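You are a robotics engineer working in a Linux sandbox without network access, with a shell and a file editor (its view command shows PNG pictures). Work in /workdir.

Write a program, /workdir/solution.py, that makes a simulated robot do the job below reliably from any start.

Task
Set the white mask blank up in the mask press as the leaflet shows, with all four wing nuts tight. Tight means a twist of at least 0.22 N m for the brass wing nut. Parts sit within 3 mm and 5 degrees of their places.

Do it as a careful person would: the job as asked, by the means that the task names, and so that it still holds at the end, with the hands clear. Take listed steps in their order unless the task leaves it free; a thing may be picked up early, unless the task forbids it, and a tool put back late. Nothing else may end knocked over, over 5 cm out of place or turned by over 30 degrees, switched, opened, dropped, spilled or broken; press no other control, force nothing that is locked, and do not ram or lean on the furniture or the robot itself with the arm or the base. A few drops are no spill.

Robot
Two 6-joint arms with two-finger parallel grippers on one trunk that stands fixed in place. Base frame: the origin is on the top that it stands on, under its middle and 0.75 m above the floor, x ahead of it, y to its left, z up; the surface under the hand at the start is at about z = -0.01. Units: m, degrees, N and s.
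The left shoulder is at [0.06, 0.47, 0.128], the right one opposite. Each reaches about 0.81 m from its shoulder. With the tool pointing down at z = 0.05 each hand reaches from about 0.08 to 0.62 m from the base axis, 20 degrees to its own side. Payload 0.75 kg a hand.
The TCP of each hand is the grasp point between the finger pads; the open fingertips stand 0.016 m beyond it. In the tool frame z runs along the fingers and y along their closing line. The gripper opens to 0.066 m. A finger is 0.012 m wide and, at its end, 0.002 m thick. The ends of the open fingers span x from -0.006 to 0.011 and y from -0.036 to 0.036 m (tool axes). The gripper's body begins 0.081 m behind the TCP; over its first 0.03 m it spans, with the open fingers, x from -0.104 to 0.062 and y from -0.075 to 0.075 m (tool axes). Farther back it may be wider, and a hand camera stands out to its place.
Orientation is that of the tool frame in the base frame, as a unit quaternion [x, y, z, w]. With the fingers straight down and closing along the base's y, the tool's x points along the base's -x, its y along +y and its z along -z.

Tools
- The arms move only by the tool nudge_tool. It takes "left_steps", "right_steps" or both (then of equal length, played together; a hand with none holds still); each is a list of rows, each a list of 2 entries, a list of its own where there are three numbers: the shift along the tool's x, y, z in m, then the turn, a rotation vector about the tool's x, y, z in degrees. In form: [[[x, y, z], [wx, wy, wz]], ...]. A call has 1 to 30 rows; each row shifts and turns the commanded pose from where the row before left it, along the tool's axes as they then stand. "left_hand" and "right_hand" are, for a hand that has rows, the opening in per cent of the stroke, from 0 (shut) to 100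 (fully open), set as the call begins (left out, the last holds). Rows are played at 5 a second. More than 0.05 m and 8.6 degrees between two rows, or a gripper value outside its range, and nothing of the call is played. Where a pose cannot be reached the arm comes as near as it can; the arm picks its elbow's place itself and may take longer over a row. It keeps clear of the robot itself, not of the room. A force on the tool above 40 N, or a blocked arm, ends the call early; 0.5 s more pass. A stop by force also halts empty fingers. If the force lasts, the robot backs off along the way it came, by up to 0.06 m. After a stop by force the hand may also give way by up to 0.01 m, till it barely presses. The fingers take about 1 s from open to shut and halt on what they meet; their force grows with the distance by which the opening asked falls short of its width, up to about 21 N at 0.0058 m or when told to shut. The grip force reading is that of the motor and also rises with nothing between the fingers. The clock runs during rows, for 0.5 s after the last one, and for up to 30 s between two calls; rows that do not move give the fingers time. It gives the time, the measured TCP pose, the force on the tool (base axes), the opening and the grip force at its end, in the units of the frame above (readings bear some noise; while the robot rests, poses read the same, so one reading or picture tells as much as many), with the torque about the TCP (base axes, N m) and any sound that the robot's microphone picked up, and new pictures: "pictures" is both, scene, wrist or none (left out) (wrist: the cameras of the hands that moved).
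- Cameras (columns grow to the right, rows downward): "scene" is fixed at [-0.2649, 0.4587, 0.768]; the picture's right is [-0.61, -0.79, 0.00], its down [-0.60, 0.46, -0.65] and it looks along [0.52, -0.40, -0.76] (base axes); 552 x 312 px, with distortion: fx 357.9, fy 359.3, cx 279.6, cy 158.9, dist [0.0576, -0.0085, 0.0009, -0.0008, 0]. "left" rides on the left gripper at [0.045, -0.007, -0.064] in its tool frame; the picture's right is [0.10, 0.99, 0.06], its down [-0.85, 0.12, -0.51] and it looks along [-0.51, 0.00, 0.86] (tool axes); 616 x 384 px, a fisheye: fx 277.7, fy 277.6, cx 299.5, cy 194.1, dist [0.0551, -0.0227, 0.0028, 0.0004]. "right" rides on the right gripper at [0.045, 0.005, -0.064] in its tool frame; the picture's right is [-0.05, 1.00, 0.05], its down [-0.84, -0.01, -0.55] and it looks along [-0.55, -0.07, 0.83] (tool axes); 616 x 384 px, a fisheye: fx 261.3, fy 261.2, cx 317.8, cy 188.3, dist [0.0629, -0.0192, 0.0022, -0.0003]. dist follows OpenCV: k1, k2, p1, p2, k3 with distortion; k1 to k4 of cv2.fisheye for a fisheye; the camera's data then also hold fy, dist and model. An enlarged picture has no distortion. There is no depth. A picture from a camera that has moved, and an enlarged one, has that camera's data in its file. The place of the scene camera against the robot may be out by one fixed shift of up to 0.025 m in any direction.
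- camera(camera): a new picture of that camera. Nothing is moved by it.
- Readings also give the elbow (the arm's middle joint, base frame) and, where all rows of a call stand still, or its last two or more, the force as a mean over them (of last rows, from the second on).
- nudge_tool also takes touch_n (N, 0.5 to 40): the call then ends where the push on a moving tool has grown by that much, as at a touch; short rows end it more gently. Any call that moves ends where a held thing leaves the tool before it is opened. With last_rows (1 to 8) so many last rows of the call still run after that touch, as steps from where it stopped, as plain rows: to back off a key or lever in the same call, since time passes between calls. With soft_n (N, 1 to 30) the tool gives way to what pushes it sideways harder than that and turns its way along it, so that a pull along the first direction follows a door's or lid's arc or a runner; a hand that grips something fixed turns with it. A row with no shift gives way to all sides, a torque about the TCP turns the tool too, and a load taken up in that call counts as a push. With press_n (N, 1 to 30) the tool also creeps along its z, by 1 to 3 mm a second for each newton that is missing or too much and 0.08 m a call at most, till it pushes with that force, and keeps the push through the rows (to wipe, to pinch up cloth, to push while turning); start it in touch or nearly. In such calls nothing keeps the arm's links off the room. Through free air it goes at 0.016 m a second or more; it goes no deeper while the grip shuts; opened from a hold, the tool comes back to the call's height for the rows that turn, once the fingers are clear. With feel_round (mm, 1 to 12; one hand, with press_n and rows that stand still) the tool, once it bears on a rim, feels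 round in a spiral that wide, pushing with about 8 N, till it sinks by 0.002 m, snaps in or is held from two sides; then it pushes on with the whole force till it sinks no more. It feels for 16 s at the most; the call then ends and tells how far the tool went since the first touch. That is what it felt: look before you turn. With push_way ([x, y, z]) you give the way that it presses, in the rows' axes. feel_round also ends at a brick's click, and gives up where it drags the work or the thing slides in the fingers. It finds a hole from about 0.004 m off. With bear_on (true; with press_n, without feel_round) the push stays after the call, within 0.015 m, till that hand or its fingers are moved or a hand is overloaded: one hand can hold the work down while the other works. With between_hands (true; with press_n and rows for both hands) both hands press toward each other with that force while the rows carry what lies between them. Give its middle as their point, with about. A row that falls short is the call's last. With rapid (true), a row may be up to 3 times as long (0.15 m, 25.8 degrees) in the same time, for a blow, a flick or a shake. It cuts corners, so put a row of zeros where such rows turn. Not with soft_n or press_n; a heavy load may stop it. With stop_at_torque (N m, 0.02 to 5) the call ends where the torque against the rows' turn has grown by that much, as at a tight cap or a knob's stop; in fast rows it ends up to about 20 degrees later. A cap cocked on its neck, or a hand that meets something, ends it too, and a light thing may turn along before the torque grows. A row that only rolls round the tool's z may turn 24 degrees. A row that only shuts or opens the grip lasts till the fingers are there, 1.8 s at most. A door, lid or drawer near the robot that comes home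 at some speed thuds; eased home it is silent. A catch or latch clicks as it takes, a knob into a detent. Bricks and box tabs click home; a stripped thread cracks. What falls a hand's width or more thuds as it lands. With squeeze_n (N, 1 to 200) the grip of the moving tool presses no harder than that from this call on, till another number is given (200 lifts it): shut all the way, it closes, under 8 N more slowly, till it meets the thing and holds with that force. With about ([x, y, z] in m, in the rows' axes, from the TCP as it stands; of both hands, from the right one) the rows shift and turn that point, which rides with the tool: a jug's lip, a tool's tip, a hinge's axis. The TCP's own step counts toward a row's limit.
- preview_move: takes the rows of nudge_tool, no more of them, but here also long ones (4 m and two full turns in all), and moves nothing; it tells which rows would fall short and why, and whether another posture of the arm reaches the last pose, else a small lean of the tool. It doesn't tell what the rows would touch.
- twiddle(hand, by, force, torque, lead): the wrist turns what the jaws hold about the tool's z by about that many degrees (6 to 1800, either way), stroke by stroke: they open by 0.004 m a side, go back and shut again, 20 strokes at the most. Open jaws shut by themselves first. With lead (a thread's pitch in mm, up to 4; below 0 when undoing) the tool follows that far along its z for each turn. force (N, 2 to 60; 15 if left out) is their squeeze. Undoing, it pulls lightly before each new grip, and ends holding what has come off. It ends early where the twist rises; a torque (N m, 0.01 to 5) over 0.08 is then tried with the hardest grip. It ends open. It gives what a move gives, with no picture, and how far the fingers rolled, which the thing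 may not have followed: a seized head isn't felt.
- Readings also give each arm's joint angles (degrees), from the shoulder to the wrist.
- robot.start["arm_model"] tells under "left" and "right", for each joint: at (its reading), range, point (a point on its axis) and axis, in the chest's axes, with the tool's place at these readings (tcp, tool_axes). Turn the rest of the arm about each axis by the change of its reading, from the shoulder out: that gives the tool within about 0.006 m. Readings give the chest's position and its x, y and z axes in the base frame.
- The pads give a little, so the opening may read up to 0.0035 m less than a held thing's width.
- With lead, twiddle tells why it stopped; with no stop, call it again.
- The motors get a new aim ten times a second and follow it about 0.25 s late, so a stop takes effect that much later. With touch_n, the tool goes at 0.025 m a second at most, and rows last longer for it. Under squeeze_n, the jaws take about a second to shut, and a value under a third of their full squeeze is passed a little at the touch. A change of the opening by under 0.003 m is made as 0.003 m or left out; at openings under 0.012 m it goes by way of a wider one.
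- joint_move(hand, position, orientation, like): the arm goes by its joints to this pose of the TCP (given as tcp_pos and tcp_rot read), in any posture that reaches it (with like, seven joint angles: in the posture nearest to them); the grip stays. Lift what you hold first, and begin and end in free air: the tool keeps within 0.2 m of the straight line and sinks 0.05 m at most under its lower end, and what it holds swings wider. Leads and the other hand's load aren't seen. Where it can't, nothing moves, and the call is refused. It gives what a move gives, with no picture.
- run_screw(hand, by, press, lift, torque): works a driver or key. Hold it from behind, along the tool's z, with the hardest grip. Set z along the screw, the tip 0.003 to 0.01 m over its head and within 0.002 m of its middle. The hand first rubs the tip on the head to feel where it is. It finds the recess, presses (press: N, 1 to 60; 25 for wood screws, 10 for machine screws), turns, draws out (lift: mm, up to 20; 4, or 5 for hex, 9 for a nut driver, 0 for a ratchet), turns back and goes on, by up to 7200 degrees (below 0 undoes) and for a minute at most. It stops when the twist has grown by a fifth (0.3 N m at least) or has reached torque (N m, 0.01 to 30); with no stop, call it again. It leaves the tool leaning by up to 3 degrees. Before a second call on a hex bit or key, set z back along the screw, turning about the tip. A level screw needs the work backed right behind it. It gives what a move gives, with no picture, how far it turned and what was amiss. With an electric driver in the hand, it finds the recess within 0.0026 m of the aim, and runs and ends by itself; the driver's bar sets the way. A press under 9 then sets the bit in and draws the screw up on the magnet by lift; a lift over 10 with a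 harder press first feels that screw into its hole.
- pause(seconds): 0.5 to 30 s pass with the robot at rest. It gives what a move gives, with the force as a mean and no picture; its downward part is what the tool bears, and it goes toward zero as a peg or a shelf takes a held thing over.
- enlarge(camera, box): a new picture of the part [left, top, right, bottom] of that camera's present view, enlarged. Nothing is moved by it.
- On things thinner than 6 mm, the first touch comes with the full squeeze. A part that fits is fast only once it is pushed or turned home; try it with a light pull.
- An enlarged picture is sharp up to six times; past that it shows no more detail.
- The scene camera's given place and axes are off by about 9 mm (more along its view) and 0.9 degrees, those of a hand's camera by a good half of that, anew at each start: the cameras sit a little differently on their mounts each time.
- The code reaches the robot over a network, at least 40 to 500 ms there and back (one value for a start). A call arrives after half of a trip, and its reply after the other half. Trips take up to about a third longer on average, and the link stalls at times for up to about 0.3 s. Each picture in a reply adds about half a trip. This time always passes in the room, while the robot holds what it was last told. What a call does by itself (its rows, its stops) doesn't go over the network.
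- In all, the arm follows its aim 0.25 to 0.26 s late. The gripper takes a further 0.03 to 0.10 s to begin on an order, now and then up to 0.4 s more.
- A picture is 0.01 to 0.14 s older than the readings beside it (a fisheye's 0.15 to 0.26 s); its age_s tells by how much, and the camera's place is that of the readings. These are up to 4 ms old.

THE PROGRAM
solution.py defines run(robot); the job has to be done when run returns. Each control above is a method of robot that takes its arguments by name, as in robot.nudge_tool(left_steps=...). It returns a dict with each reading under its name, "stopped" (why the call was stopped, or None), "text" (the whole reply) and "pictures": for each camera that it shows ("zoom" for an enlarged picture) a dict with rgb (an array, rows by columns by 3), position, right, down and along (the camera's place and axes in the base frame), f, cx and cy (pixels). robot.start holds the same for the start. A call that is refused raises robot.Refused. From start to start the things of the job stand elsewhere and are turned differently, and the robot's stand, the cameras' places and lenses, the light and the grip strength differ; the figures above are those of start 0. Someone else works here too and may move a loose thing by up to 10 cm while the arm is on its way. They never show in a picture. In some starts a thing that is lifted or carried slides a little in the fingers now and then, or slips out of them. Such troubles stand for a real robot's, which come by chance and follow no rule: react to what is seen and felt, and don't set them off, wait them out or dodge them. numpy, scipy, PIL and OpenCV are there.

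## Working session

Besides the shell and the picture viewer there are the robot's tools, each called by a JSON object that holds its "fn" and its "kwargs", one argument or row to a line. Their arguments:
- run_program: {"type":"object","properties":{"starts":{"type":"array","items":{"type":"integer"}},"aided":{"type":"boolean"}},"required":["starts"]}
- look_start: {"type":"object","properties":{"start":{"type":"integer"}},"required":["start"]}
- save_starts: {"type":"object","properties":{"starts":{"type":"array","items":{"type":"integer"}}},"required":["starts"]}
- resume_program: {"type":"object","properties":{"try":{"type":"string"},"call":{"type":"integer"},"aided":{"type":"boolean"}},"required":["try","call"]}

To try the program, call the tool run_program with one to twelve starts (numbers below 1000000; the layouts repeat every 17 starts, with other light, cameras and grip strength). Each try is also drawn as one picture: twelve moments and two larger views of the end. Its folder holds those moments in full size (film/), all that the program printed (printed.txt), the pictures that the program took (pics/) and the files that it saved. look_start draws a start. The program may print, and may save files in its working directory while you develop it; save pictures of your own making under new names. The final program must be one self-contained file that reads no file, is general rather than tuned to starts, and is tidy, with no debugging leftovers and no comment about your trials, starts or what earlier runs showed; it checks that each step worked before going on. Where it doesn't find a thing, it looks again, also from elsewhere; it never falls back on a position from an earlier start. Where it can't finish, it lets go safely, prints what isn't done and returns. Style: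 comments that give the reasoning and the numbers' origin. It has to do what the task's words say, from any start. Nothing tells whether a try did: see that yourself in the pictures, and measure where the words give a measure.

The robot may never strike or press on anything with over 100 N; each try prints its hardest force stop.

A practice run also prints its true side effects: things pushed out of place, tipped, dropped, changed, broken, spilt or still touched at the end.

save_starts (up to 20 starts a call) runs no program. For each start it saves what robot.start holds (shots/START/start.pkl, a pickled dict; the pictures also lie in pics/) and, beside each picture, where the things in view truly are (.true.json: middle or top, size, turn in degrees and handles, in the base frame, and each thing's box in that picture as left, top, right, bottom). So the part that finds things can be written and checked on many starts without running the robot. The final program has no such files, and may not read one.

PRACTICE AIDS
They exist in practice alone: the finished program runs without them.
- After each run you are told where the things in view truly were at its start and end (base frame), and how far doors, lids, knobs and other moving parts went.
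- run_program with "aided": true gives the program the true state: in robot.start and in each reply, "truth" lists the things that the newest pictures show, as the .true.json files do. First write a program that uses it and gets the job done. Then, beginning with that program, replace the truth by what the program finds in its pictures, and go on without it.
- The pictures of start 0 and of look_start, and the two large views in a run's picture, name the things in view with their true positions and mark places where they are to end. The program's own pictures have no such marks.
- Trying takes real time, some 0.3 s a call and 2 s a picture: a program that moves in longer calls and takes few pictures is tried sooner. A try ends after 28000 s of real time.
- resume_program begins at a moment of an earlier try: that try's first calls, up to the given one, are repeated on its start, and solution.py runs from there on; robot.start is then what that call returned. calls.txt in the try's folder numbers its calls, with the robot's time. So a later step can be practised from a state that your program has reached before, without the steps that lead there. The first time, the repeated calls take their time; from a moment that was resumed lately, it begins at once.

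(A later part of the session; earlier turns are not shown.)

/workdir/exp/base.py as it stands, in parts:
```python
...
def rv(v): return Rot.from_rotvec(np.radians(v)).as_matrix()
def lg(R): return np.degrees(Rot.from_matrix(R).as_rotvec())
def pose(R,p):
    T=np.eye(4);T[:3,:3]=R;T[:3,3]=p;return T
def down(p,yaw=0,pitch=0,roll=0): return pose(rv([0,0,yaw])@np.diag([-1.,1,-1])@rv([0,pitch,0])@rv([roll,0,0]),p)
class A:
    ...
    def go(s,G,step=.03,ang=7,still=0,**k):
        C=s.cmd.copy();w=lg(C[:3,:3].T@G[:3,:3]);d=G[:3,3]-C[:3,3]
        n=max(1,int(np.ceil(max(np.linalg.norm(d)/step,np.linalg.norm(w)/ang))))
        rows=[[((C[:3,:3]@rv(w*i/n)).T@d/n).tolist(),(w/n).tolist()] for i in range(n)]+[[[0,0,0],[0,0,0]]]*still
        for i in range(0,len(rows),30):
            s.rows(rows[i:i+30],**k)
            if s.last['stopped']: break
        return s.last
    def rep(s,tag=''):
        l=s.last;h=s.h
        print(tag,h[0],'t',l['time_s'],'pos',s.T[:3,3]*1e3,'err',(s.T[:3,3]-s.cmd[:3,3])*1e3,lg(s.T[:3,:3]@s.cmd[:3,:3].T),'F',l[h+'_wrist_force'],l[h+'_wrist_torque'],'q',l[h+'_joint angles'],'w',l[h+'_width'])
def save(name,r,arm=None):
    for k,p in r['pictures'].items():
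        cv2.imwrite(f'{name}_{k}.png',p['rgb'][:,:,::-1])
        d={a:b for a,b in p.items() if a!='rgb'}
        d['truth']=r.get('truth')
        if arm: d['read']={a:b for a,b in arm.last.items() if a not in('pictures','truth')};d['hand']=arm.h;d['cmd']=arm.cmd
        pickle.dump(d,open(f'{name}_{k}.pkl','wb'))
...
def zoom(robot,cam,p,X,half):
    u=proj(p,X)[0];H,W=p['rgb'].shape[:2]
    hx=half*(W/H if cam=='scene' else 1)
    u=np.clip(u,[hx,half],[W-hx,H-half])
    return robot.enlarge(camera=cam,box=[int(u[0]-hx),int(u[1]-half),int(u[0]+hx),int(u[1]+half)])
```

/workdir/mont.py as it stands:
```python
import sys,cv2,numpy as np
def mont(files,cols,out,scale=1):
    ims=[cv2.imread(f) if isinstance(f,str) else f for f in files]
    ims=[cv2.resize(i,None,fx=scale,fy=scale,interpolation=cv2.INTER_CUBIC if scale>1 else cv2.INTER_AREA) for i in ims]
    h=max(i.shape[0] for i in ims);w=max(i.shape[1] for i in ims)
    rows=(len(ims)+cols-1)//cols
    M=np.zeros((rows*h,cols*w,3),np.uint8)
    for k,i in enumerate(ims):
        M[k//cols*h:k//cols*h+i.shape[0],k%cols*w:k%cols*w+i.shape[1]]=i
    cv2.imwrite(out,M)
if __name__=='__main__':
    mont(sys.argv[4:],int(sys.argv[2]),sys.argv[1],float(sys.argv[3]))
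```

```bash
cd /workdir; python3 - <<'E'
import json,pickle
for s in (0,17,6,23,40,14,1000):
    T=json.load(open(f'/workdir/shots/{s}/pics/000_scene.true.json'))['things']
    d=pickle.load(open(f'/workdir/shots/{s}/start.pkl','rb'))
    print(s,[(t['centre'],t['yaw'],t['tilt']) for t in (T[0],T[2],T[9],T[14])],T[0]['size'],d['pictures']['scene']['position'],d['pictures']['left']['f'],d['pictures']['left']['rgb'].shape)
E
```

```text
0 [([0.257, 0.002, 0.054], 178.0, 0), ([0.201, 0.378, 0.016], 141.0, 0), ([0.125, 0.338, -0.001], 96.0, 90), ([0.181, -0.207, 0.0], -62.0, 0)] [0.224, 0.174, 0.11] [-0.2649  0.4587  0.768 ] 277.7 (384, 616, 3)
17 [([0.257, 0.002, 0.054], 178.0, 0), ([0.201, 0.378, 0.016], 141.0, 0), ([0.125, 0.338, -0.001], 96.0, 90), ([0.181, -0.207, 0.0], -62.0, 0)] [0.224, 0.174, 0.11] [-0.0895 -0.5604  0.8387] 276.3 (384, 616, 3)
6 [([0.292, -0.064, 0.066], -93.0, 0), ([0.134, -0.039, 0.009], -103.0, 90), ([0.213, 0.345, 0.005], -146.0, 0), ([0.158, -0.236, 0.007], -88.0, 121)] [0.234, 0.182, 0.115] [-0.1261 -0.6286  0.7461] 276.6 (384, 616, 3)
23 [([0.292, -0.064, 0.066], -93.0, 0), ([0.134, -0.039, 0.009], -103.0, 90), ([0.213, 0.345, 0.005], -146.0, 0), ([0.158, -0.236, 0.007], -88.0, 121)] [0.234, 0.182, 0.115] [-0.1013  0.3943  0.8977] 262.3 (384, 616, 3)
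40 [([0.292, -0.064, 0.066], -93.0, 0), ([0.134, -0.039, 0.009], -103.0, 90), ([0.213, 0.345, 0.005], -146.0, 0), ([0.158, -0.236, 0.007], -88.0, 121)] [0.234, 0.182, 0.115] [-0.122   0.0012  1.0072] 260.1 (384, 616, 3)
14 [([0.252, -0.049, 0.057], -86.0, 1), ([0.146, 0.167, 0.004], 61.0, 91), ([0.323, 0.357, 0.001], -123.0, 0), ([0.276, -0.217, 0.014], 36.0, 0)] [0.218, 0.17, 0.107] [-0.2675  0.543   0.6427] 264.0 (384, 616, 3)
1000 [([0.252, -0.049, 0.057], -86.0, 1), ([0.146, 0.167, 0.004], 61.0, 91), ([0.323, 0.357, 0.001], -123.0, 0), ([0.276, -0.217, 0.014], 36.0, 0)] [0.218, 0.17, 0.107] [-0.2072  0.3949  0.8265] 270.6 (384, 616, 3)
```

```bash
cd /workdir; cat >> exp/base.py <<'E'
class Kin:
    def __init__(s,start,h):
        m=start['arm_model'][h];P=np.array(m['point']);s.side=np.sign(m['axis'][0][2])
        s.S=P[1]+np.round(start['chest position'],3)
        s.L1=np.linalg.norm(P[3]-P[1]);s.L2=np.linalg.norm(P[5]-P[3]);s.L3=np.linalg.norm(m['tcp']-P[5])
        out=rv([0,0,s.side*m['at'][0]])[:,0]
        s.a=np.degrees(np.arctan2((P[3]-P[1])@out,(P[3]-P[1])[2]))-m['at'][1]
        s.lim=np.delete(np.array(m['range']),2,0)
    def fk(s,q):
        A=rv([0,0,s.side*q[0]]);E=s.S+A@rv([0,q[1]+s.a,0])[:,2]*s.L1
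        F=A@rv([0,q[1]+q[2]-90,0]);W=E+F[:,0]*s.L2
        R=F@rv([s.side*q[3],0,0])@rv([0,q[4],0])@rv([s.side*q[5],0,0])@rv([0,90,0])
        return pose(R,W+R[:,2]*s.L3)
    def ik(s,T):
        W=T[:3,3]-T[:3,2]*s.L3-s.S;yaw=np.degrees(np.arctan2(W[1],W[0]));r=np.hypot(*W[:2]);d=np.linalg.norm(W)
        c=(s.L1**2+d*d-s.L2**2)/(2*s.L1*d)
        if abs(c)>1: return None
        up=np.degrees(np.arctan2(r,W[2])-np.arccos(c))
        bend=180-np.degrees(np.arccos((s.L1**2+s.L2**2-d*d)/(2*s.L1*s.L2)))
        q2=up-s.a;q3=bend+s.a
        M=(rv([0,0,yaw])@rv([0,q2+q3-90,0])).T@T[:3,:3]@rv([0,-90,0])
        a,b,c=Rot.from_matrix(M).as_euler('XYX',degrees=True)
        return np.array([s.side*yaw,q2,q3,s.side*a,b,s.side*c])
    def ok(s,q,m=3): return q is not None and (q>s.lim[:,0]+m).all() and (q<s.lim[:,1]-m).all() and q[2]>22 and q[4]>10
class B(A):
    def __init__(s,robot,h):
        super().__init__(robot,h);s.k=Kin(robot.start,h)
    @property
    def q(s): return np.delete(s.last[s.h+'_joint angles'],2)
    def path(s,Ts,still=0,**k):
        rows=[];C=s.cmd
        for T in Ts:
            D=np.linalg.inv(C)@T;rows.append([D[:3,3].tolist(),lg(D[:3,:3]).tolist()]);C=T
        rows+=[[[0,0,0],[0,0,0]]]*still
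        for i in range(0,len(rows),30):
            kk=dict(k)
            if i+30<len(rows): kk.pop('pictures',None)
            s.rows(rows[i:i+30],**kk)
            if s.last['stopped']: break
        return s.last
    def jgo(s,G,zmin=None,**k):
        q0,q1=s.k.ik(s.cmd),s.k.ik(G);n=1
        while 1:
            Ts=[s.k.fk(q0+(q1-q0)*i/n) for i in range(n+1)]
            for i,T in enumerate(Ts): T[:3,3]=s.cmd[:3,3]+(G[:3,3]-s.cmd[:3,3])*i/n
            if all(np.linalg.norm(a[:3,3]-b[:3,3])<.04 and np.linalg.norm(lg(a[:3,:3].T@b[:3,:3]))<8.3 for a,b in zip(Ts,Ts[1:])): break
            n+=1
        return s.path(Ts[1:],**k)
E
cat > exp/e2.py <<'E'
def run(robot):
    L,R=B(robot,'left'),B(robot,'right')
    tr={}
    for t in robot.start['truth']: tr.setdefault(t['name'],[]).append(t)
    for a in(L,R):
        print(vars(a.k),(a.k.fk(a.q)-a.T)[:3,3]*1e3,a.k.ik(a.T)-a.q)
    log=[]
    for a,p in((L,[.3,.02,.17]),(L,[.3,.35,.12]),(R,[.3,-.25,.17])):
        G=down(p)
        a.last=robot.joint_move(hand=a.h,position=p,orientation=Rot.from_matrix(G[:3,:3]).as_quat().tolist());a.cmd=G;a.rep('jm')
        q0=a.k.ik(G)
        seq=np.r_[np.arange(0,1.51,.15),np.arange(1.5,-1.51,-.15),np.arange(-1.5,1.51,.15)]
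        for d in seq:
            a.go(a.k.fk(q0+d*np.array([1,1,1,1,1,1])));log.append((a.h,q0+d,a.q,a.T,a.last[a.h+'_wrist_force'],a.last[a.h+'_wrist_torque']))
    pickle.dump(log,open('hyst.pkl','wb'))
    R.jgo(down([.35,-.47,.25]))
    def views(a,name,X,dist,half,n=8,zmin=.075,tilts=(0,28,-20)):
        X=np.array(X);k=0
        cam=np.linalg.inv(B(robot,a.h).T)@np.r_[robot.start['pictures'][a.h]['position'],1]
        G=a.cmd.copy();G[2,3]=max(G[2,3],.17);a.go(G)
        rad=np.degrees(np.arctan2(*(X-a.k.S)[1::-1]))
        for i,yaw in enumerate(np.linspace(-165,165,n)):
          for pitch in np.roll(tilts,-i):
            G=down([0,0,0],yaw+rad,pitch);d=G[:3,:3]@rv([0,-22,0])[:,2]
            D=dist
            while 1:
                G[:3,3]=X-d*D-G[:3,:3]@cam[:3]
                if G[2,3]>zmin:break
                D+=.005
            if not a.k.ok(a.k.ik(G)) or (G@[0,0,-.15,1])[0]>.46 or G[0,3]>.46: continue
            r=a.jgo(G,still=3,pictures='wrist')
            save(f'{name}{k}',r,a)
            save(f'{name}{k}',zoom(robot,a.h,r['pictures'][a.h],X,min(190,max(52,half/D*270))),a);k+=1
            break
        print(name,k)
    views(L,'press',tr['mask press'][0]['centre'],.24,.135,14,.16)
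    views(L,'mask',tr['white mask blank'][0]['centre'],.2,.1,12,.11)
    views(L,'block',tr['red eye block'][0]['centre'],.12,.04,7,.1)
    views(L,'nut',tr['brass wing nut'][1]['centre'],.1,.026,9,.09,(-25,0,-45,25))
    views(L,'collar',tr['black collar'][1]['centre'],.1,.02,5,.09,(-25,0,-45,25))
    L.jgo(down([.3,.3,.3],0,-30))
    for w in(100,70,40,20,0):
        r=L.rows([[[0,0,0],[0,0,0]]]*3,hand=w,pictures='wrist');save(f'fing{w}',r,L);L.rep('w')
        save(f'fing{w}',zoom(robot,'left',r['pictures']['left'],L.T[:3,3],140),L)
    L.rows([[[0,0,0],[0,0,0]]]*3,hand=100)
    L.jgo(down([.3,.47,.3]))
    views(R,'mould',tr['wooden top mould'][0]['centre'],.22,.12,12,.12)
    views(R,'bar',tr['blue clamp bar'][0]['centre'],.15,.09,6,.12)
    views(R,'rpress',tr['mask press'][0]['centre'],.24,.135,14,.16)
E
cat exp/base.py exp/e2.py > solution.py
```

```text
(no output)
```

{"fn": "run_program", "kwargs": {
  "starts": [9],
  "aided": true
}}

```text
start 9: the program ran to its end; ended at 417 s after 349 calls; force stops 0; side effects: none; picture: runs/006_start9/film.png
truly, at the start (base frame, m): mask press middle [0.253, 0.0, 0.062], turned -84.0 degrees; red eye block middle [0.245, 0.196, 0.033], turned -100.0 degrees; red eye block middle [0.257, 0.411, 0.024], turned 161.0 degrees; white mask blank middle [0.326, 0.23, 0.03], turned 93.0 degrees; wooden top mould middle [0.306, -0.254, 0.042], turned -84.0 degrees; blue clamp bar middle [0.216, -0.28, 0.013], turned -162.0 degrees; blue clamp bar middle [0.126, -0.29, 0.011], turned -159.0 degrees; black collar middle [0.126, 0.273, 0.004], turned 96.0 degrees; black collar middle [0.198, 0.285, 0.013], turned -54.0 degrees; black collar middle [0.122, 0.351, 0.004], turned 130.0 degrees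; black collar middle [0.358, 0.405, 0.004], turned 126.0 degrees; brass wing nut middle [0.231, 0.256, 0.018], turned -168.0 degrees; brass wing nut middle [0.249, 0.321, 0.018], turned 86.0 degrees; brass wing nut middle [0.192, 0.404, 0.009], turned -102.0 degrees; brass wing nut middle [0.126, -0.15, 0.009], turned 160.0 degrees; press leaflet middle [0.549, 0.071, 0.132], turned -91.0 degrees
truly, at the end (base frame, m): mask press middle [0.253, 0.0, 0.062], turned -84.0 degrees; red eye block middle [0.245, 0.196, 0.033], turned -100.0 degrees; red eye block middle [0.257, 0.411, 0.024], turned 161.0 degrees; white mask blank middle [0.326, 0.23, 0.03], turned 93.0 degrees; wooden top mould middle [0.306, -0.254, 0.042], turned -84.0 degrees; blue clamp bar middle [0.216, -0.28, 0.013], turned -162.0 degrees; blue clamp bar middle [0.126, -0.29, 0.011], turned -159.0 degrees; black collar middle [0.126, 0.273, 0.004], turned 96.0 degrees; black collar middle [0.198, 0.285, 0.013], turned -54.0 degrees; black collar middle [0.122, 0.351, 0.004], turned 130.0 degrees; black collar middle [0.358, 0.405, 0.004], turned 126.0 degrees; brass wing nut middle [0.231, 0.256, 0.018], turned -168.0 degrees; brass wing nut middle [0.249, 0.321, 0.018], turned 86.0 degrees; brass wing nut middle [0.192, 0.404, 0.009], turned -102.0 degrees; brass wing nut middle [0.126, -0.15, 0.009], turned 160.0 degrees; press project board middle [0.268, -0.003, 0.003], turned -90.0 degrees
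{'side': np.float64(-1.0), 'S': array([0.06, 0.47, 0.13]), 'L1': np.float64(0.3059081071171537), 'L2': np.float64(0.30000523328768774), 'L3': np.float64(0.19974508754910597), 'a': np.float64(11.225889230779536), 'lim': array([[-175.,  175.],
       [-104.,   70.],
       [   2.,  178.],
       [-175.,  175.],
       [-105.,  126.],
       [-175.,  175.]])} [ 0.   -0.12  0.1 ] [ 0.    0.01  0.01 -0.03  0.02 -0.03]
{'side': np.float64(1.0), 'S': array([ 0.06, -0.47,  0.13]), 'L1': np.float64(0.305874255209555), 'L2': np.float64(0.29994461155353336), 'L3': np.float64(0.19973429850679125), 'a': np.float64(11.228695006615123), 'lim': array([[-175.,  175.],
       [-104.,   70.],
       [   2.,  178.],
       [-175.,  175.],
       [-105.,  126.],
       [-175.,  175.]])} [-0.27 -0.02  0.04] [ 0.    0.01 -0.    0.   -0.07  0.03]
jm l t 1.5 pos [298.6  23.3 160.4] err [-1.4  3.3 -9.6] [ 1.6   0.92 -0.57] F [-7.1, 15.5, -4.0] [0.1, 0.03, -0.12] q [61.9, 33.0, 0.0, 54.6, 0.1, 94.3, 61.3] w 0.0659
jm l t 45.0 pos [298.8 349.5 115.3] err [-1.2 -0.5 -4.7] [ 0.46  1.15 -0.11] F [6.4, -5.0, 0.3] [0.08, 0.05, 0.12] q [26.7, -11.9, 0.0, 125.2, 0.1, 68.0, 26.5] w 0.0659
jm r t 87.7 pos [ 300.5 -251.   163.7] err [ 0.5 -1.  -6.3] [-0.8   0.8   0.23] F [6.7, 5.4, 1.7] [-0.05, 0.07, 0.21] q [42.3, -4.2, 0.0, 107.3, 0.0, 78.0, 42.1] w 0.0659
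press 14
mask 12
block 7
nut 9
collar 5
w l t 305.2 pos [296.1 297.4 288.1] err [ -3.9  -2.6 -11.9] [1.14 1.51 0.19] F [-1.5, 0.4, -6.1] [-0.15, 0.0, 0.05] q [51.3, -24.8, 0.0, 107.5, -22.9, 80.2, 51.6] w 0.0659
w l t 306.8 pos [296.8 298.1 288.9] err [ -3.2  -1.9 -11.1] [1.28 1.15 0.1 ] F [1.3, -1.6, -2.0] [-0.03, 0.12, 0.05] q [51.3, -24.9, 0.0, 107.5, -23.2, 80.2, 51.6] w 0.0461
w l t 308.3 pos [296.4 297.9 288.7] err [ -3.6  -2.1 -11.3] [1.25 1.29 0.22] F [-1.3, -0.7, -5.4] [-0.08, -0.14, 0.07] q [51.3, -24.9, 0.0, 107.5, -23.1, 80.3, 51.6] w 0.0259
w l t 309.8 pos [296.  297.8 288.5] err [ -4.   -2.2 -11.5] [1.14 1.51 0.19] F [-2.1, 0.0, -5.0] [-0.05, -0.13, 0.08] q [51.3, -24.9, 0.0, 107.5, -22.9, 80.3, 51.6] w 0.013
w l t 311.4 pos [296.9 298.3 289.1] err [ -3.1  -1.7 -10.9] [1.28 1.18 0.1 ] F [0.4, 0.2, -3.8] [-0.05, 0.17, 0.05] q [51.3, -24.9, 0.0, 107.5, -23.2, 80.3, 51.6] w 0.0
mould 12
bar 6
rpress 14
```

```bash
cd /workdir; cat > plot.py <<'E'
import cv2,numpy as np
COL=[(0,0,255),(0,160,0),(255,0,0),(0,160,200),(200,0,200),(160,160,0),(0,0,0),(120,120,120)]
def plot(series,w=400,h=300,title='',lines=True,equal=False):
    im=np.full((h,w,3),255,np.uint8)
    X=np.concatenate([np.asarray(s[0],float) for s in series]);Y=np.concatenate([np.asarray(s[1],float) for s in series])
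    x0,x1,y0,y1=X.min(),X.max()+1e-9,Y.min(),Y.max()+1e-9
    for k,s in enumerate(series):
        P=np.c_[45+(np.asarray(s[0])-x0)/(x1-x0)*(w-55),h-20-(np.asarray(s[1])-y0)/(y1-y0)*(h-40)].astype(np.int32)
        if lines: cv2.polylines(im,[P],False,COL[k%8],1,cv2.LINE_AA)
        for p in P: cv2.circle(im,tuple(map(int,p)),2,COL[k%8],-1)
    for t,p in((f'{y1:.2f}',(0,22)),(f'{y0:.2f}',(0,h-20)),(f'{x0:.2f}',(40,h-4)),(f'{x1:.2f}',(w-50,h-4)),(title,(60,12))): cv2.putText(im,t,p,0,.4,(0,0,0),1,cv2.LINE_AA)
    return im
E
python3 - <<'E'
import pickle,numpy as np
from plot import *;from mont import mont
log=pickle.load(open('runs/006_start9/hyst.pkl','rb'));n=len(log)//3
ims=[]
for j in range(6):
    S=[]
    for k in range(3):
        l=log[k*n:k*n+n];c=np.array([x[1] for x in l]);m=np.array([x[2] for x in l]);S.append((np.arange(n),(c-m)[:,j]))
    ims.append(plot(S,500,280,f'cmd-meas j{j+1}'))
mont(ims,3,'tmp/a.png')
E
R=runs/006_start9; python3 mont.py tmp/b.png 4 .75 $R/{mask0,mask4,mask5,mask8,mould1,mould5,mould8,bar2,nut0,nut2,nut3,nut6,block2,collar0,fing100,fing20}_zoom.png
```

```text
(no output)
```

View /workdir/tmp/a.png

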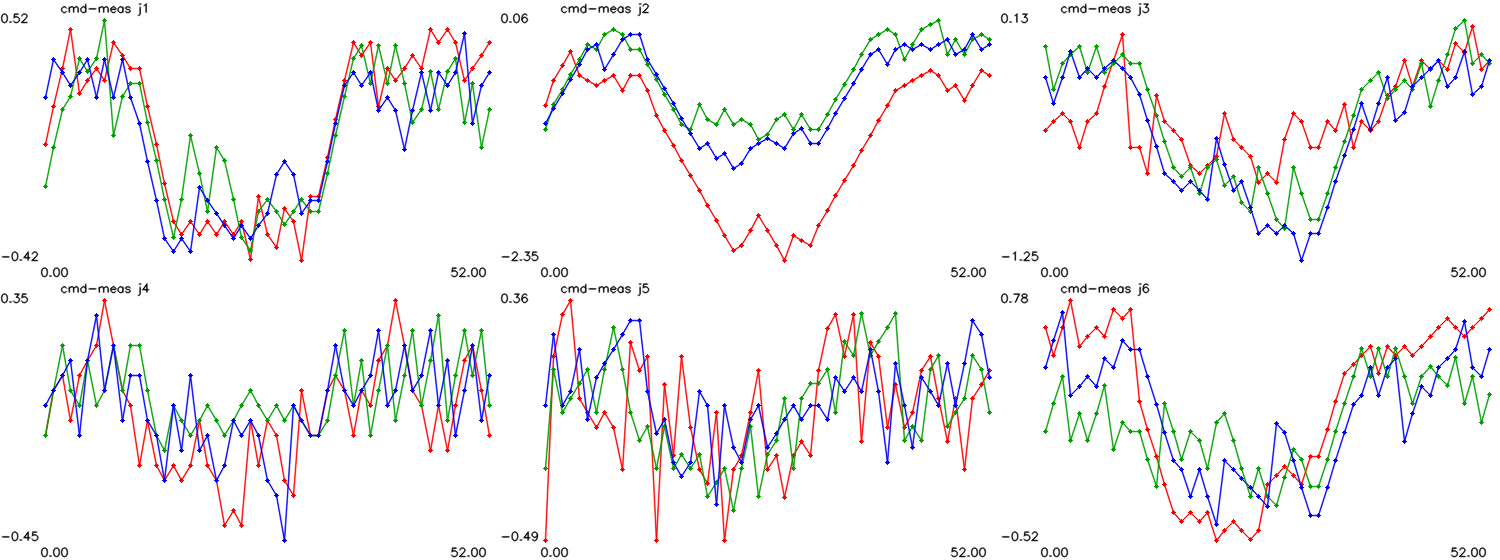

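View /workdir/tmp/b.png

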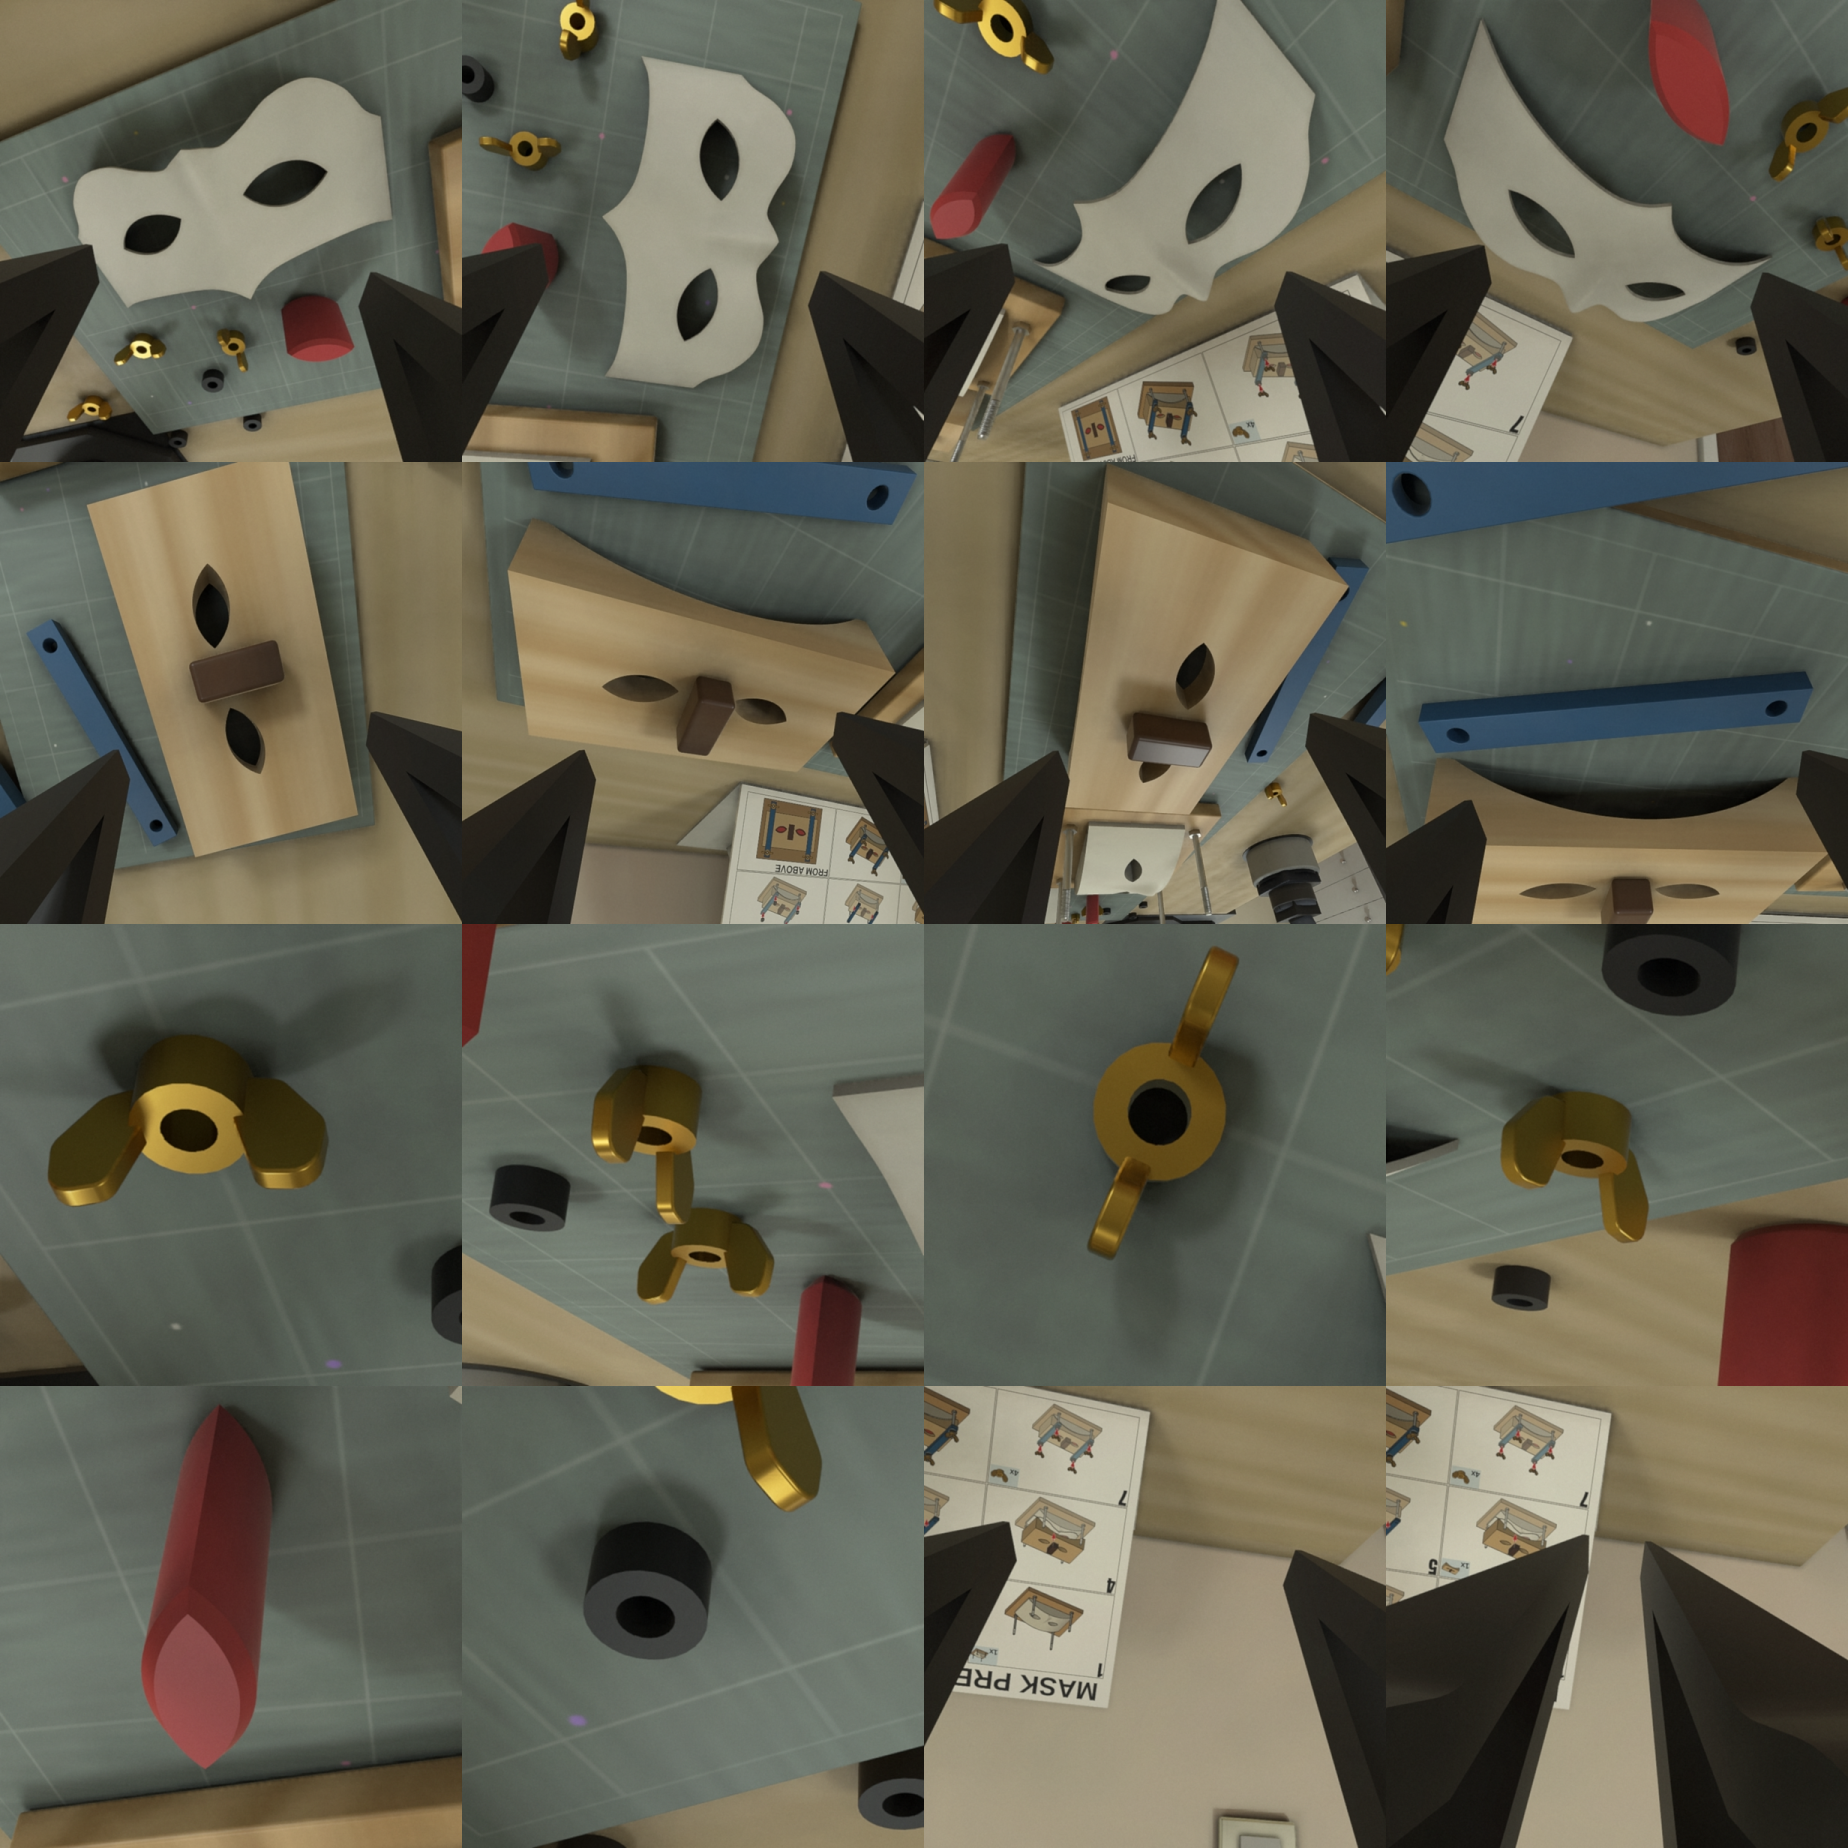

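```bash
cd /workdir; mkdir -p src
cat > src/a_geometry.py <<'E'
import itertools

import cv2
import numpy as np
from scipy.optimize import least_squares
from scipy.spatial import ConvexHull
from scipy.spatial.transform import Rotation

cv2.setNumThreads(1)

# ---------------------------------------------------------------------------
# Geometry. Lengths are in mm and angles in degrees; poses are 4 x 4 matrices.
# ---------------------------------------------------------------------------

UP = np.array([0.0, 0.0, 1.0])
norm = np.linalg.norm


def rot(vector):
    """The rotation matrix of a rotation vector."""
    return cv2.Rodrigues(np.radians(np.asarray(vector, float)))[0]


def rotvec(matrix):
    return np.degrees(Rotation.from_matrix(matrix[:3, :3]).as_rotvec())


def pose(place=(0, 0, 0), turn=(0, 0, 0)):
    """A pose from a place and a rotation vector or matrix."""
    T = np.eye(4)
    T[:3, :3] = turn if np.ndim(turn) == 2 else rot(turn)
    T[:3, 3] = place
    return T


def turned(x=0.0, y=0.0, z=0.0):
    return pose(turn=(x, y, z))


def shifted(x=0.0, y=0.0, z=0.0):
    return pose((x, y, z))


def inv(T):
    return pose(-T[:3, :3].T @ T[:3, 3], T[:3, :3].T)


def apply(T, points):
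    return np.asarray(points, float) @ T[:3, :3].T + T[:3, 3]


def about(point, turn):
    """The motion that turns about a point."""
    return pose(point, turn) @ pose(-np.asarray(point, float))


def unit(v):
    return v / (norm(v, axis=-1, keepdims=True) + 1e-12)


def angle_between(a, b):
    return float(np.degrees(np.arccos(np.clip(unit(a) @ unit(b), -1, 1))))


def swing(a, b):
    """The shortest turn from direction a to direction b."""
    return unit(np.cross(a, b)) * angle_between(a, b)


def heading(v):
    return float(np.degrees(np.arctan2(v[1], v[0])))


def tilt(T):
    return angle_between(T[:3, 2], UP)


def apart(A, B):
    """The distance and the angle between two poses."""
    return norm(A[:3, 3] - B[:3, 3]), norm(rotvec(A[:3, :3].T @ B[:3, :3]))


def blend(A, B, share):
    """The pose part of the way from A to B."""
    turn = rotvec(A[:3, :3].T @ B[:3, :3])
    return pose(A[:3, 3] + share * (B[:3, 3] - A[:3, 3]), A[:3, :3] @ rot(share * turn))
E
cat > src/b_shapes.py <<'E'
# ---------------------------------------------------------------------------
# Shapes: edges to match in pictures, and convex solids that hide or collide.
# ---------------------------------------------------------------------------

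class Shape:
    """Rows of `edges`: a point, the edge's direction, the normals of the two
    faces that meet there. An edge shows if it is a crease or lies on the
    outline. `solids` are the corner points of convex pieces."""

    def __init__(self, edges=(), solids=()):
        self.edges = np.concatenate(edges) if len(edges) else np.zeros((0, 4, 3))
        self.solids = [np.reshape(s, (-1, 3)) for s in solids]
        self.crease = np.sum(self.edges[:, 2] * self.edges[:, 3], 1) < 0.8
        self._planes = None

    def __add__(self, other):
        return Shape([self.edges, other.edges], self.solids + other.solids)

    def moved(self, T, scale=1.0):
        edges = self.edges @ T[:3, :3].T
        edges[:, 0] = edges[:, 0] * scale + T[:3, 3]
        return Shape([edges], [apply(T, s * scale) for s in self.solids])

    @property
    def corners(self):
        return np.concatenate(self.solids)

    @property
    def planes(self):
        """For each solid: its face planes and a ball that holds it."""
        if self._planes is None:
            self._planes = []
            for s in self.solids:
                faces = np.unique(ConvexHull(s).equations.round(4), axis=0)
                middle = (s.min(0) + s.max(0)) / 2
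                self._planes.append((faces.astype(np.float32), middle, norm(s - middle, axis=1).max()))
        return self._planes

    def hides(self, points, eye, grow):
        """Which points are hidden from the eye by the solids, grown by `grow`."""
        hidden = np.zeros(len(points), bool)
        rays = eye - points
        lengths = np.sum(rays * rays, 1)
        for faces, middle, radius in self.planes:
            along = np.clip(np.sum((middle - points) * rays, 1) / lengths, 0, 1)
            near = np.flatnonzero(~hidden & (norm(points + along[:, None] * rays - middle, axis=1) < radius + grow))
            if len(near):
                height = points[near].astype(np.float32) @ faces[:, :3].T + (faces[:, 3] - grow)
                rate = rays[near].astype(np.float32) @ faces[:, :3].T + 1e-9
                cut = -height / rate
                enter = np.where(rate < 0, cut, 0).max(1).clip(0)
                leave = np.where(rate > 0, cut, 1).min(1).clip(None, 1)
                hidden[near] = enter < leave
        return hidden

    def clearance(self, points, far=30.0):
        """About how far each point is outside the solids (`far` at most)."""
        gap = np.full(len(points), far)
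        for faces, middle, radius in self.planes:
            near = np.flatnonzero(norm(points - middle, axis=1) < radius + far)
            if len(near):
                gap[near] = np.minimum(gap[near], (points[near] @ faces[:, :3].T + faces[:, 3]).max(1))
        return gap


def sample_edges(starts, ends, left, right, pitch):
    counts = np.maximum(1, np.round(norm(ends - starts, axis=1) / pitch)).astype(int)
    index = np.repeat(np.arange(len(counts)), counts)
    share = np.concatenate([(np.arange(n) + 0.5) / n for n in counts])[:, None]
    way = (ends - starts)[index]
    return np.stack([starts[index] + share * way, unit(way), left[index], right[index]], 1)


def loft(rings, pitch):
    """A solid through stacked rings of points, anticlockwise seen from the last."""
    rings = np.array(rings, float)
    ahead = np.roll(rings, -1, 1)
    walls = unit(np.cross(ahead[1:] - rings[:-1], rings[1:] - ahead[:-1]))
    caps = [unit(np.cross(rings[k], ahead[k]).sum(0)) * np.ones_like(rings[k]) for k in (0, -1)]
    faces = [-caps[0], *walls, caps[1]]
    edges = [sample_edges(rings[k], ahead[k], faces[k], faces[k + 1], pitch) for k in range(len(rings))]
    edges += [sample_edges(rings[k], rings[k + 1], wall, np.roll(wall, 1, 0), pitch) for k, wall in enumerate(walls)]
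    return Shape(edges, [rings])


def rim(ring, normal, pitch):
    """The mouth of a hole in a face; it shows whenever that face does."""
    normal = normal * np.ones_like(ring)
    return Shape([sample_edges(ring, np.roll(ring, -1, 0), normal, 0 * normal, pitch)])


def at_height(outline, z):
    return np.column_stack([outline, z * np.ones(len(outline))])


def upright(profile, y):
    """An outline in x and z, set at y."""
    return at_height(profile, y)[:, [0, 2, 1]]


def circle(diameter, n=24):
    a = np.arange(n) * 2 * np.pi / n
    return diameter / 2 * np.column_stack([np.cos(a), np.sin(a)])


def oblong(length, width):
    return np.array([[1, 1], [-1, 1], [-1, -1], [1, -1]]) * [length / 2, width / 2]


def almond(length, width, n=12):
    """The eye's outline: two circular arcs."""
    radius = (length ** 2 + width ** 2) / (4 * width)
    a = np.arcsin(length / 2 / radius) * np.linspace(1, -1, n, endpoint=False)
    arc = np.column_stack([radius * np.sin(a), radius * np.cos(a) - radius + width / 2])
    return np.vstack([arc, -arc])


def prism(outline, low, high, pitch):
    return loft([at_height(outline, low), at_height(outline, high)], pitch)
E
cat > dev_models.py <<'E'
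exec(open('/workdir/src/a_geometry.py').read());exec(open('/workdir/src/b_shapes.py').read())
import pickle,glob
from mont import mont
np.set_printoptions(precision=2,suppress=True,linewidth=200)
def eyes(p):
    return [almond(p['el'],p['ew'])@rot([0,0,s*p['ea']])[:2,:2].T+[s*p['ex'],p['ey']] for s in(1,-1)]
def dome(p,x,y=0): return p['top']-p['R']+np.sqrt(p['R']**2-x*x)-p.get('cy',0)*((y-p.get('y0',0))/50)**2
def press(p):
    S=prism(oblong(224,p['W']),0,p['H'],6)
    x=np.linspace(1,-1,21)*p['dx']
    D=loft([upright(np.vstack([np.c_[x,dome(p,x,y)],[[-p['dx'],p['H']],[p['dx'],p['H']]]]),y) for y in (p['dy1'],p['dy0'])],5)
    S+=D
    for e in eyes(p):
        S+=rim(at_height(e,dome(p,e[:,0],e[:,1])+p['ez']),unit(np.c_[e[:,0],0*e[:,0],np.sqrt(p['R']**2-e[:,0]**2)]),2)
    for c in oblong(2*p['sx'],2*p['sy']):
        S+=loft([at_height(circle(d,16)+c,z) for d,z in((p['sd'],p['hz']),(p['sd'],p['sz']-p['ch']),(p['td'],p['sz']))],4)
        S+=prism(circle(p['hd'],6)[:,::-1][::-1]+c,p['H'],p['hz'],3)
    return S
P_press=dict(W=174,H=15,dx=88,dy0=-52,dy1=52,top=56,R=120,el=42,ew=20,ea=7,ex=35,ey=2,ez=0,sx=78,sy=69,sd=7.8,td=6.5,sz=110,ch=.8,hz=20,hd=14)
class V:
    def __init__(s,f):
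        d=pickle.load(open(f+'.pkl','rb'));s.d=d;s.bgr=cv2.imread(f+'.png');s.name=f
        U,_,W=np.linalg.svd(np.c_[d['right'],d['down'],d['along']])
        s.T=pose(d['position']*1e3,U@W);s.f=d['f'];s.c=np.array([d['cx'],d['cy']])
        s.im=cv2.GaussianBlur(np.log(s.bgr.astype(np.float32)+25),(0,0),.8)
        h=d['hand'];r=d['read'];s.tool=pose(np.array(r[h+'_tcp_pos'])*1e3,Rotation.from_quat(r[h+'_tcp_rot']).as_matrix());s.w=r[h+'_width']*1e3
        s.q=np.delete(r[h+'_joint angles'],2)
    def px(s,X): return X[:,:2]/X[:,2:].clip(1)*s.f+s.c
def fingers(w,g=0):
    F=loft([[[22,w/2,-60],[22,w/2+45,-60],[-22,w/2+45,-60],[-22,w/2,-60]],[[6,w/2,16],[6,w/2+2,16],[-6,w/2+2,16],[-6,w/2,16]]],4)
    return F+F.moved(turned(z=180))
def visible(v,S,M,fing=True):
    eye=inv(M)[:3,3];E=S.edges;to=unit(eye-E[:,0]);a=np.sum(to*E[:,2],1);b=np.sum(to*E[:,3],1)
    ok=(a*b<0)|(S.crease&(np.maximum(a,b)>.1))
    X=apply(M,E[:,0]);u=v.px(X);ok&=(X[:,2]>10)&(u>6).all(1)&(u<609).all(1)
    i=np.flatnonzero(ok);i=i[~S.hides(E[i,0],eye,-.5)]
    if fing:
        C=inv(v.tool)@v.T;i=i[~fingers(v.w).hides(apply(C,X[i]),C[:3,3],6)]
    return i
def search(v,S,M,i,R,sig):
    E=S.edges[i];X=apply(M,E[:,0]);u=v.px(X);t=unit(v.px(X+.1*E[:,1]@M[:3,:3].T)-u);n=t[:,::-1]*[1,-1]
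    s=np.arange(-R-1,R+2.)
    pr=0
    for o in(-1.5,0,1.5):
        G=(u[:,None]+s[None,:,None]*n[:,None]+o*t[:,None]).astype(np.float32);pr=pr+cv2.remap(v.im,G[...,0],G[...,1],1,borderMode=1)/3
    g=norm(pr[:,2:]-pr[:,:-2],axis=2);s=s[1:-1]
    pk=np.zeros_like(g,bool);pk[:,1:-1]=(g[:,1:-1]>=g[:,2:])&(g[:,1:-1]>g[:,:-2])
    sc=np.where(pk,g/(g+.1),0)*np.exp(-.5*(s/sig)**2);k=sc.argmax(1).clip(1,len(s)-2);r=np.arange(len(k))
    a,b,c=g[r,k-1],g[r,k],g[r,k+1];off=s[k]+(.5*(a-c)/(a-2*b+c-1e-9)).clip(-.5,.5)
    return u+off[:,None]*n,n,np.clip((b-.03)/.1,0,1)*pk[r,k]
def jac(v,X,n,c):
    g=np.c_[n,-np.sum(n*X[:,:2],1)/X[:,2]]*v.f/X[:,2:]
    return np.c_[g,np.cross(X-c,g)*np.pi/180]
def fit(v,S,M,Rs=(30,20,12,8,5,3,3),fing=True):
    for R in Rs:
        i=visible(v,S,M,fing)
        if len(i)<10: return M,0
        m,n,w=search(v,S,M,i,R,R*.7)
        for it in range(4):
            X=apply(M,S.edges[i,0]);c=X.mean(0);r=np.sum((m-v.px(X))*n,1);J=jac(v,X,n,c);W=w/(1+(r/(R*.25))**2)
            d=np.linalg.solve(J.T@(J*W[:,None])+np.eye(6)*R*R*.03,J.T@(W*r));M=pose(d[:3])@about(c,d[3:])@M
    return M,np.mean(w*np.exp(-.5*r*r))
def multi(v,S,M,n=12,st=7,sr=2.5,**k):
    rng=np.random.default_rng(0);best=None
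    for j in range(n):
        M0=pose(rng.normal(0,st,3)*(j>0))@about(M[:3,3],rng.normal(0,sr,3)*(j>0))@M
        r=fit(v,S,M0,**k)
        if best is None or r[1]>best[1]: best=r
    return best
def draw(v,S,M,fing=True,gain=1):
    im=cv2.convertScaleAbs(v.bgr,alpha=gain)
    for p in v.px(apply(M,S.edges[visible(v,S,M,fing),0])): cv2.circle(im,tuple(int(x*16) for x in p),16,(0,255,0),-1,cv2.LINE_AA,4)
    return im
def bundle(fn,p,free,vs,Ms,Rs=(8,6,5,4,3,3),fing=True,damp=.3):
    p=dict(p);Ms=list(Ms)
    for R in Rs:
        S=fn(p);D=[]
        for k in free:
            for e in(.002,-.002):
                S2=fn({**p,k:p[k]+e})
                if len(S2.edges)==len(S.edges) and np.abs(S2.edges[:,0]-S.edges[:,0]).max()<.1: break
            D.append((S2.edges[:,0]-S.edges[:,0])/e)
        D=np.stack(D,2);K=len(free);dp=np.zeros(K)
        obs=[]
        for v,M in zip(vs,Ms):
            i=visible(v,S,M,fing);obs.append((i,*search(v,S,M,i,R,R*.7)))
        for it in range(4):
            H=np.eye(K+6*len(vs))*damp*R;g=np.zeros(len(H));sc=[]
            for a,(v,M,(i,m,n,w)) in enumerate(zip(vs,Ms,obs)):
                X=apply(M,S.edges[i,0]+D[i]@dp);r=np.sum((m-v.px(X))*n,1);J=jac(v,X,n,M[:3,3]);W=w/(1+(r/(R*.25))**2)
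                J=np.c_[np.einsum('ni,nik->nk',J[:,:3]@M[:3,:3],D[i]),J];ix=np.r_[:K,K+6*a:K+6*a+6]
                H[np.ix_(ix,ix)]+=J.T@(J*W[:,None]);g[ix]+=J.T@(W*r);sc.append(np.mean(w*np.exp(-.5*r*r)))
            d=np.linalg.solve(H,g);dp+=d[:K]
            for a in range(len(vs)):
                e=d[K+6*a:K+6*a+6];Ms[a]=pose(e[:3])@about(Ms[a][:3,3],e[3:])@Ms[a]
        for k,x in zip(free,dp): p[k]+=x
    print(np.array(sc));print({k:round(float(x),2) for k,x in p.items()})
    return p,Ms
def truthpose(v,name,k=0):
    t=[t for t in json.load(open('/workdir/shots/9/pics/000_scene.true.json'))['things'] if name in t['name']][k]
    return pose([t['centre'][0]*1e3,t['centre'][1]*1e3,t['foot_top_z'][0]*1e3],[0,0,t['yaw']])
import json
E
cat > tmp/m1.py <<'E'
from dev_models import *
vs=[V(f'runs/006_start9/{a}press{k}_zoom') for a in('','r') for k in range(14)]
S=press(P_press);print(len(S.edges))
M0=[inv(v.T)@truthpose(v,'mask press') for v in vs]
r=[multi(v,S,M,6) for v,M in zip(vs,M0)];print(np.array([x[1] for x in r]));Ms=[x[0] for x in r]
p=P_press;free=[k for k in p if k not in('ez',)]
p,Ms=bundle(press,p,free,vs,Ms,(14,12,10,8,8,6,5))
S=press(p);r=[max(multi(v,S,M,6),fit(v,S,M2,(8,5,3,3)),key=lambda x:x[1]) for v,M,M2 in zip(vs,M0,Ms)];Ms=[x[0] for x in r]
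p,Ms=bundle(press,p,free,vs,Ms,(8,6,5,4,3,3))
pickle.dump((p,Ms),open('tmp/press.pkl','wb'))
mont([draw(vs[k],press(p),Ms[k]) for k in(0,3,7,10,16,22)],3,'tmp/a.png')
E
time PYTHONPATH=. OMP_NUM_THREADS=1 python3 tmp/m1.py
```

```text
Traceback (most recent call last):
  File "/workdir/tmp/m1.py", line 1, in <module>
    from dev_models import *
  File "/workdir/dev_models.py", line 1, in <module>
    exec(open('/workdir/src/a_geometry.py').read());exec(open('/workdir/src/b_shapes.py').read())
    ~~~~^^^^^^^^^^^^^^^^^^^^^^^^^^^^^^^^^^^^^^^^^^^
  File "<string>", line 3, in <module>
ModuleNotFoundError: No module named 'cv2'

real	0m0.040s
user	0m0.035s
sys	0m0.000s
```

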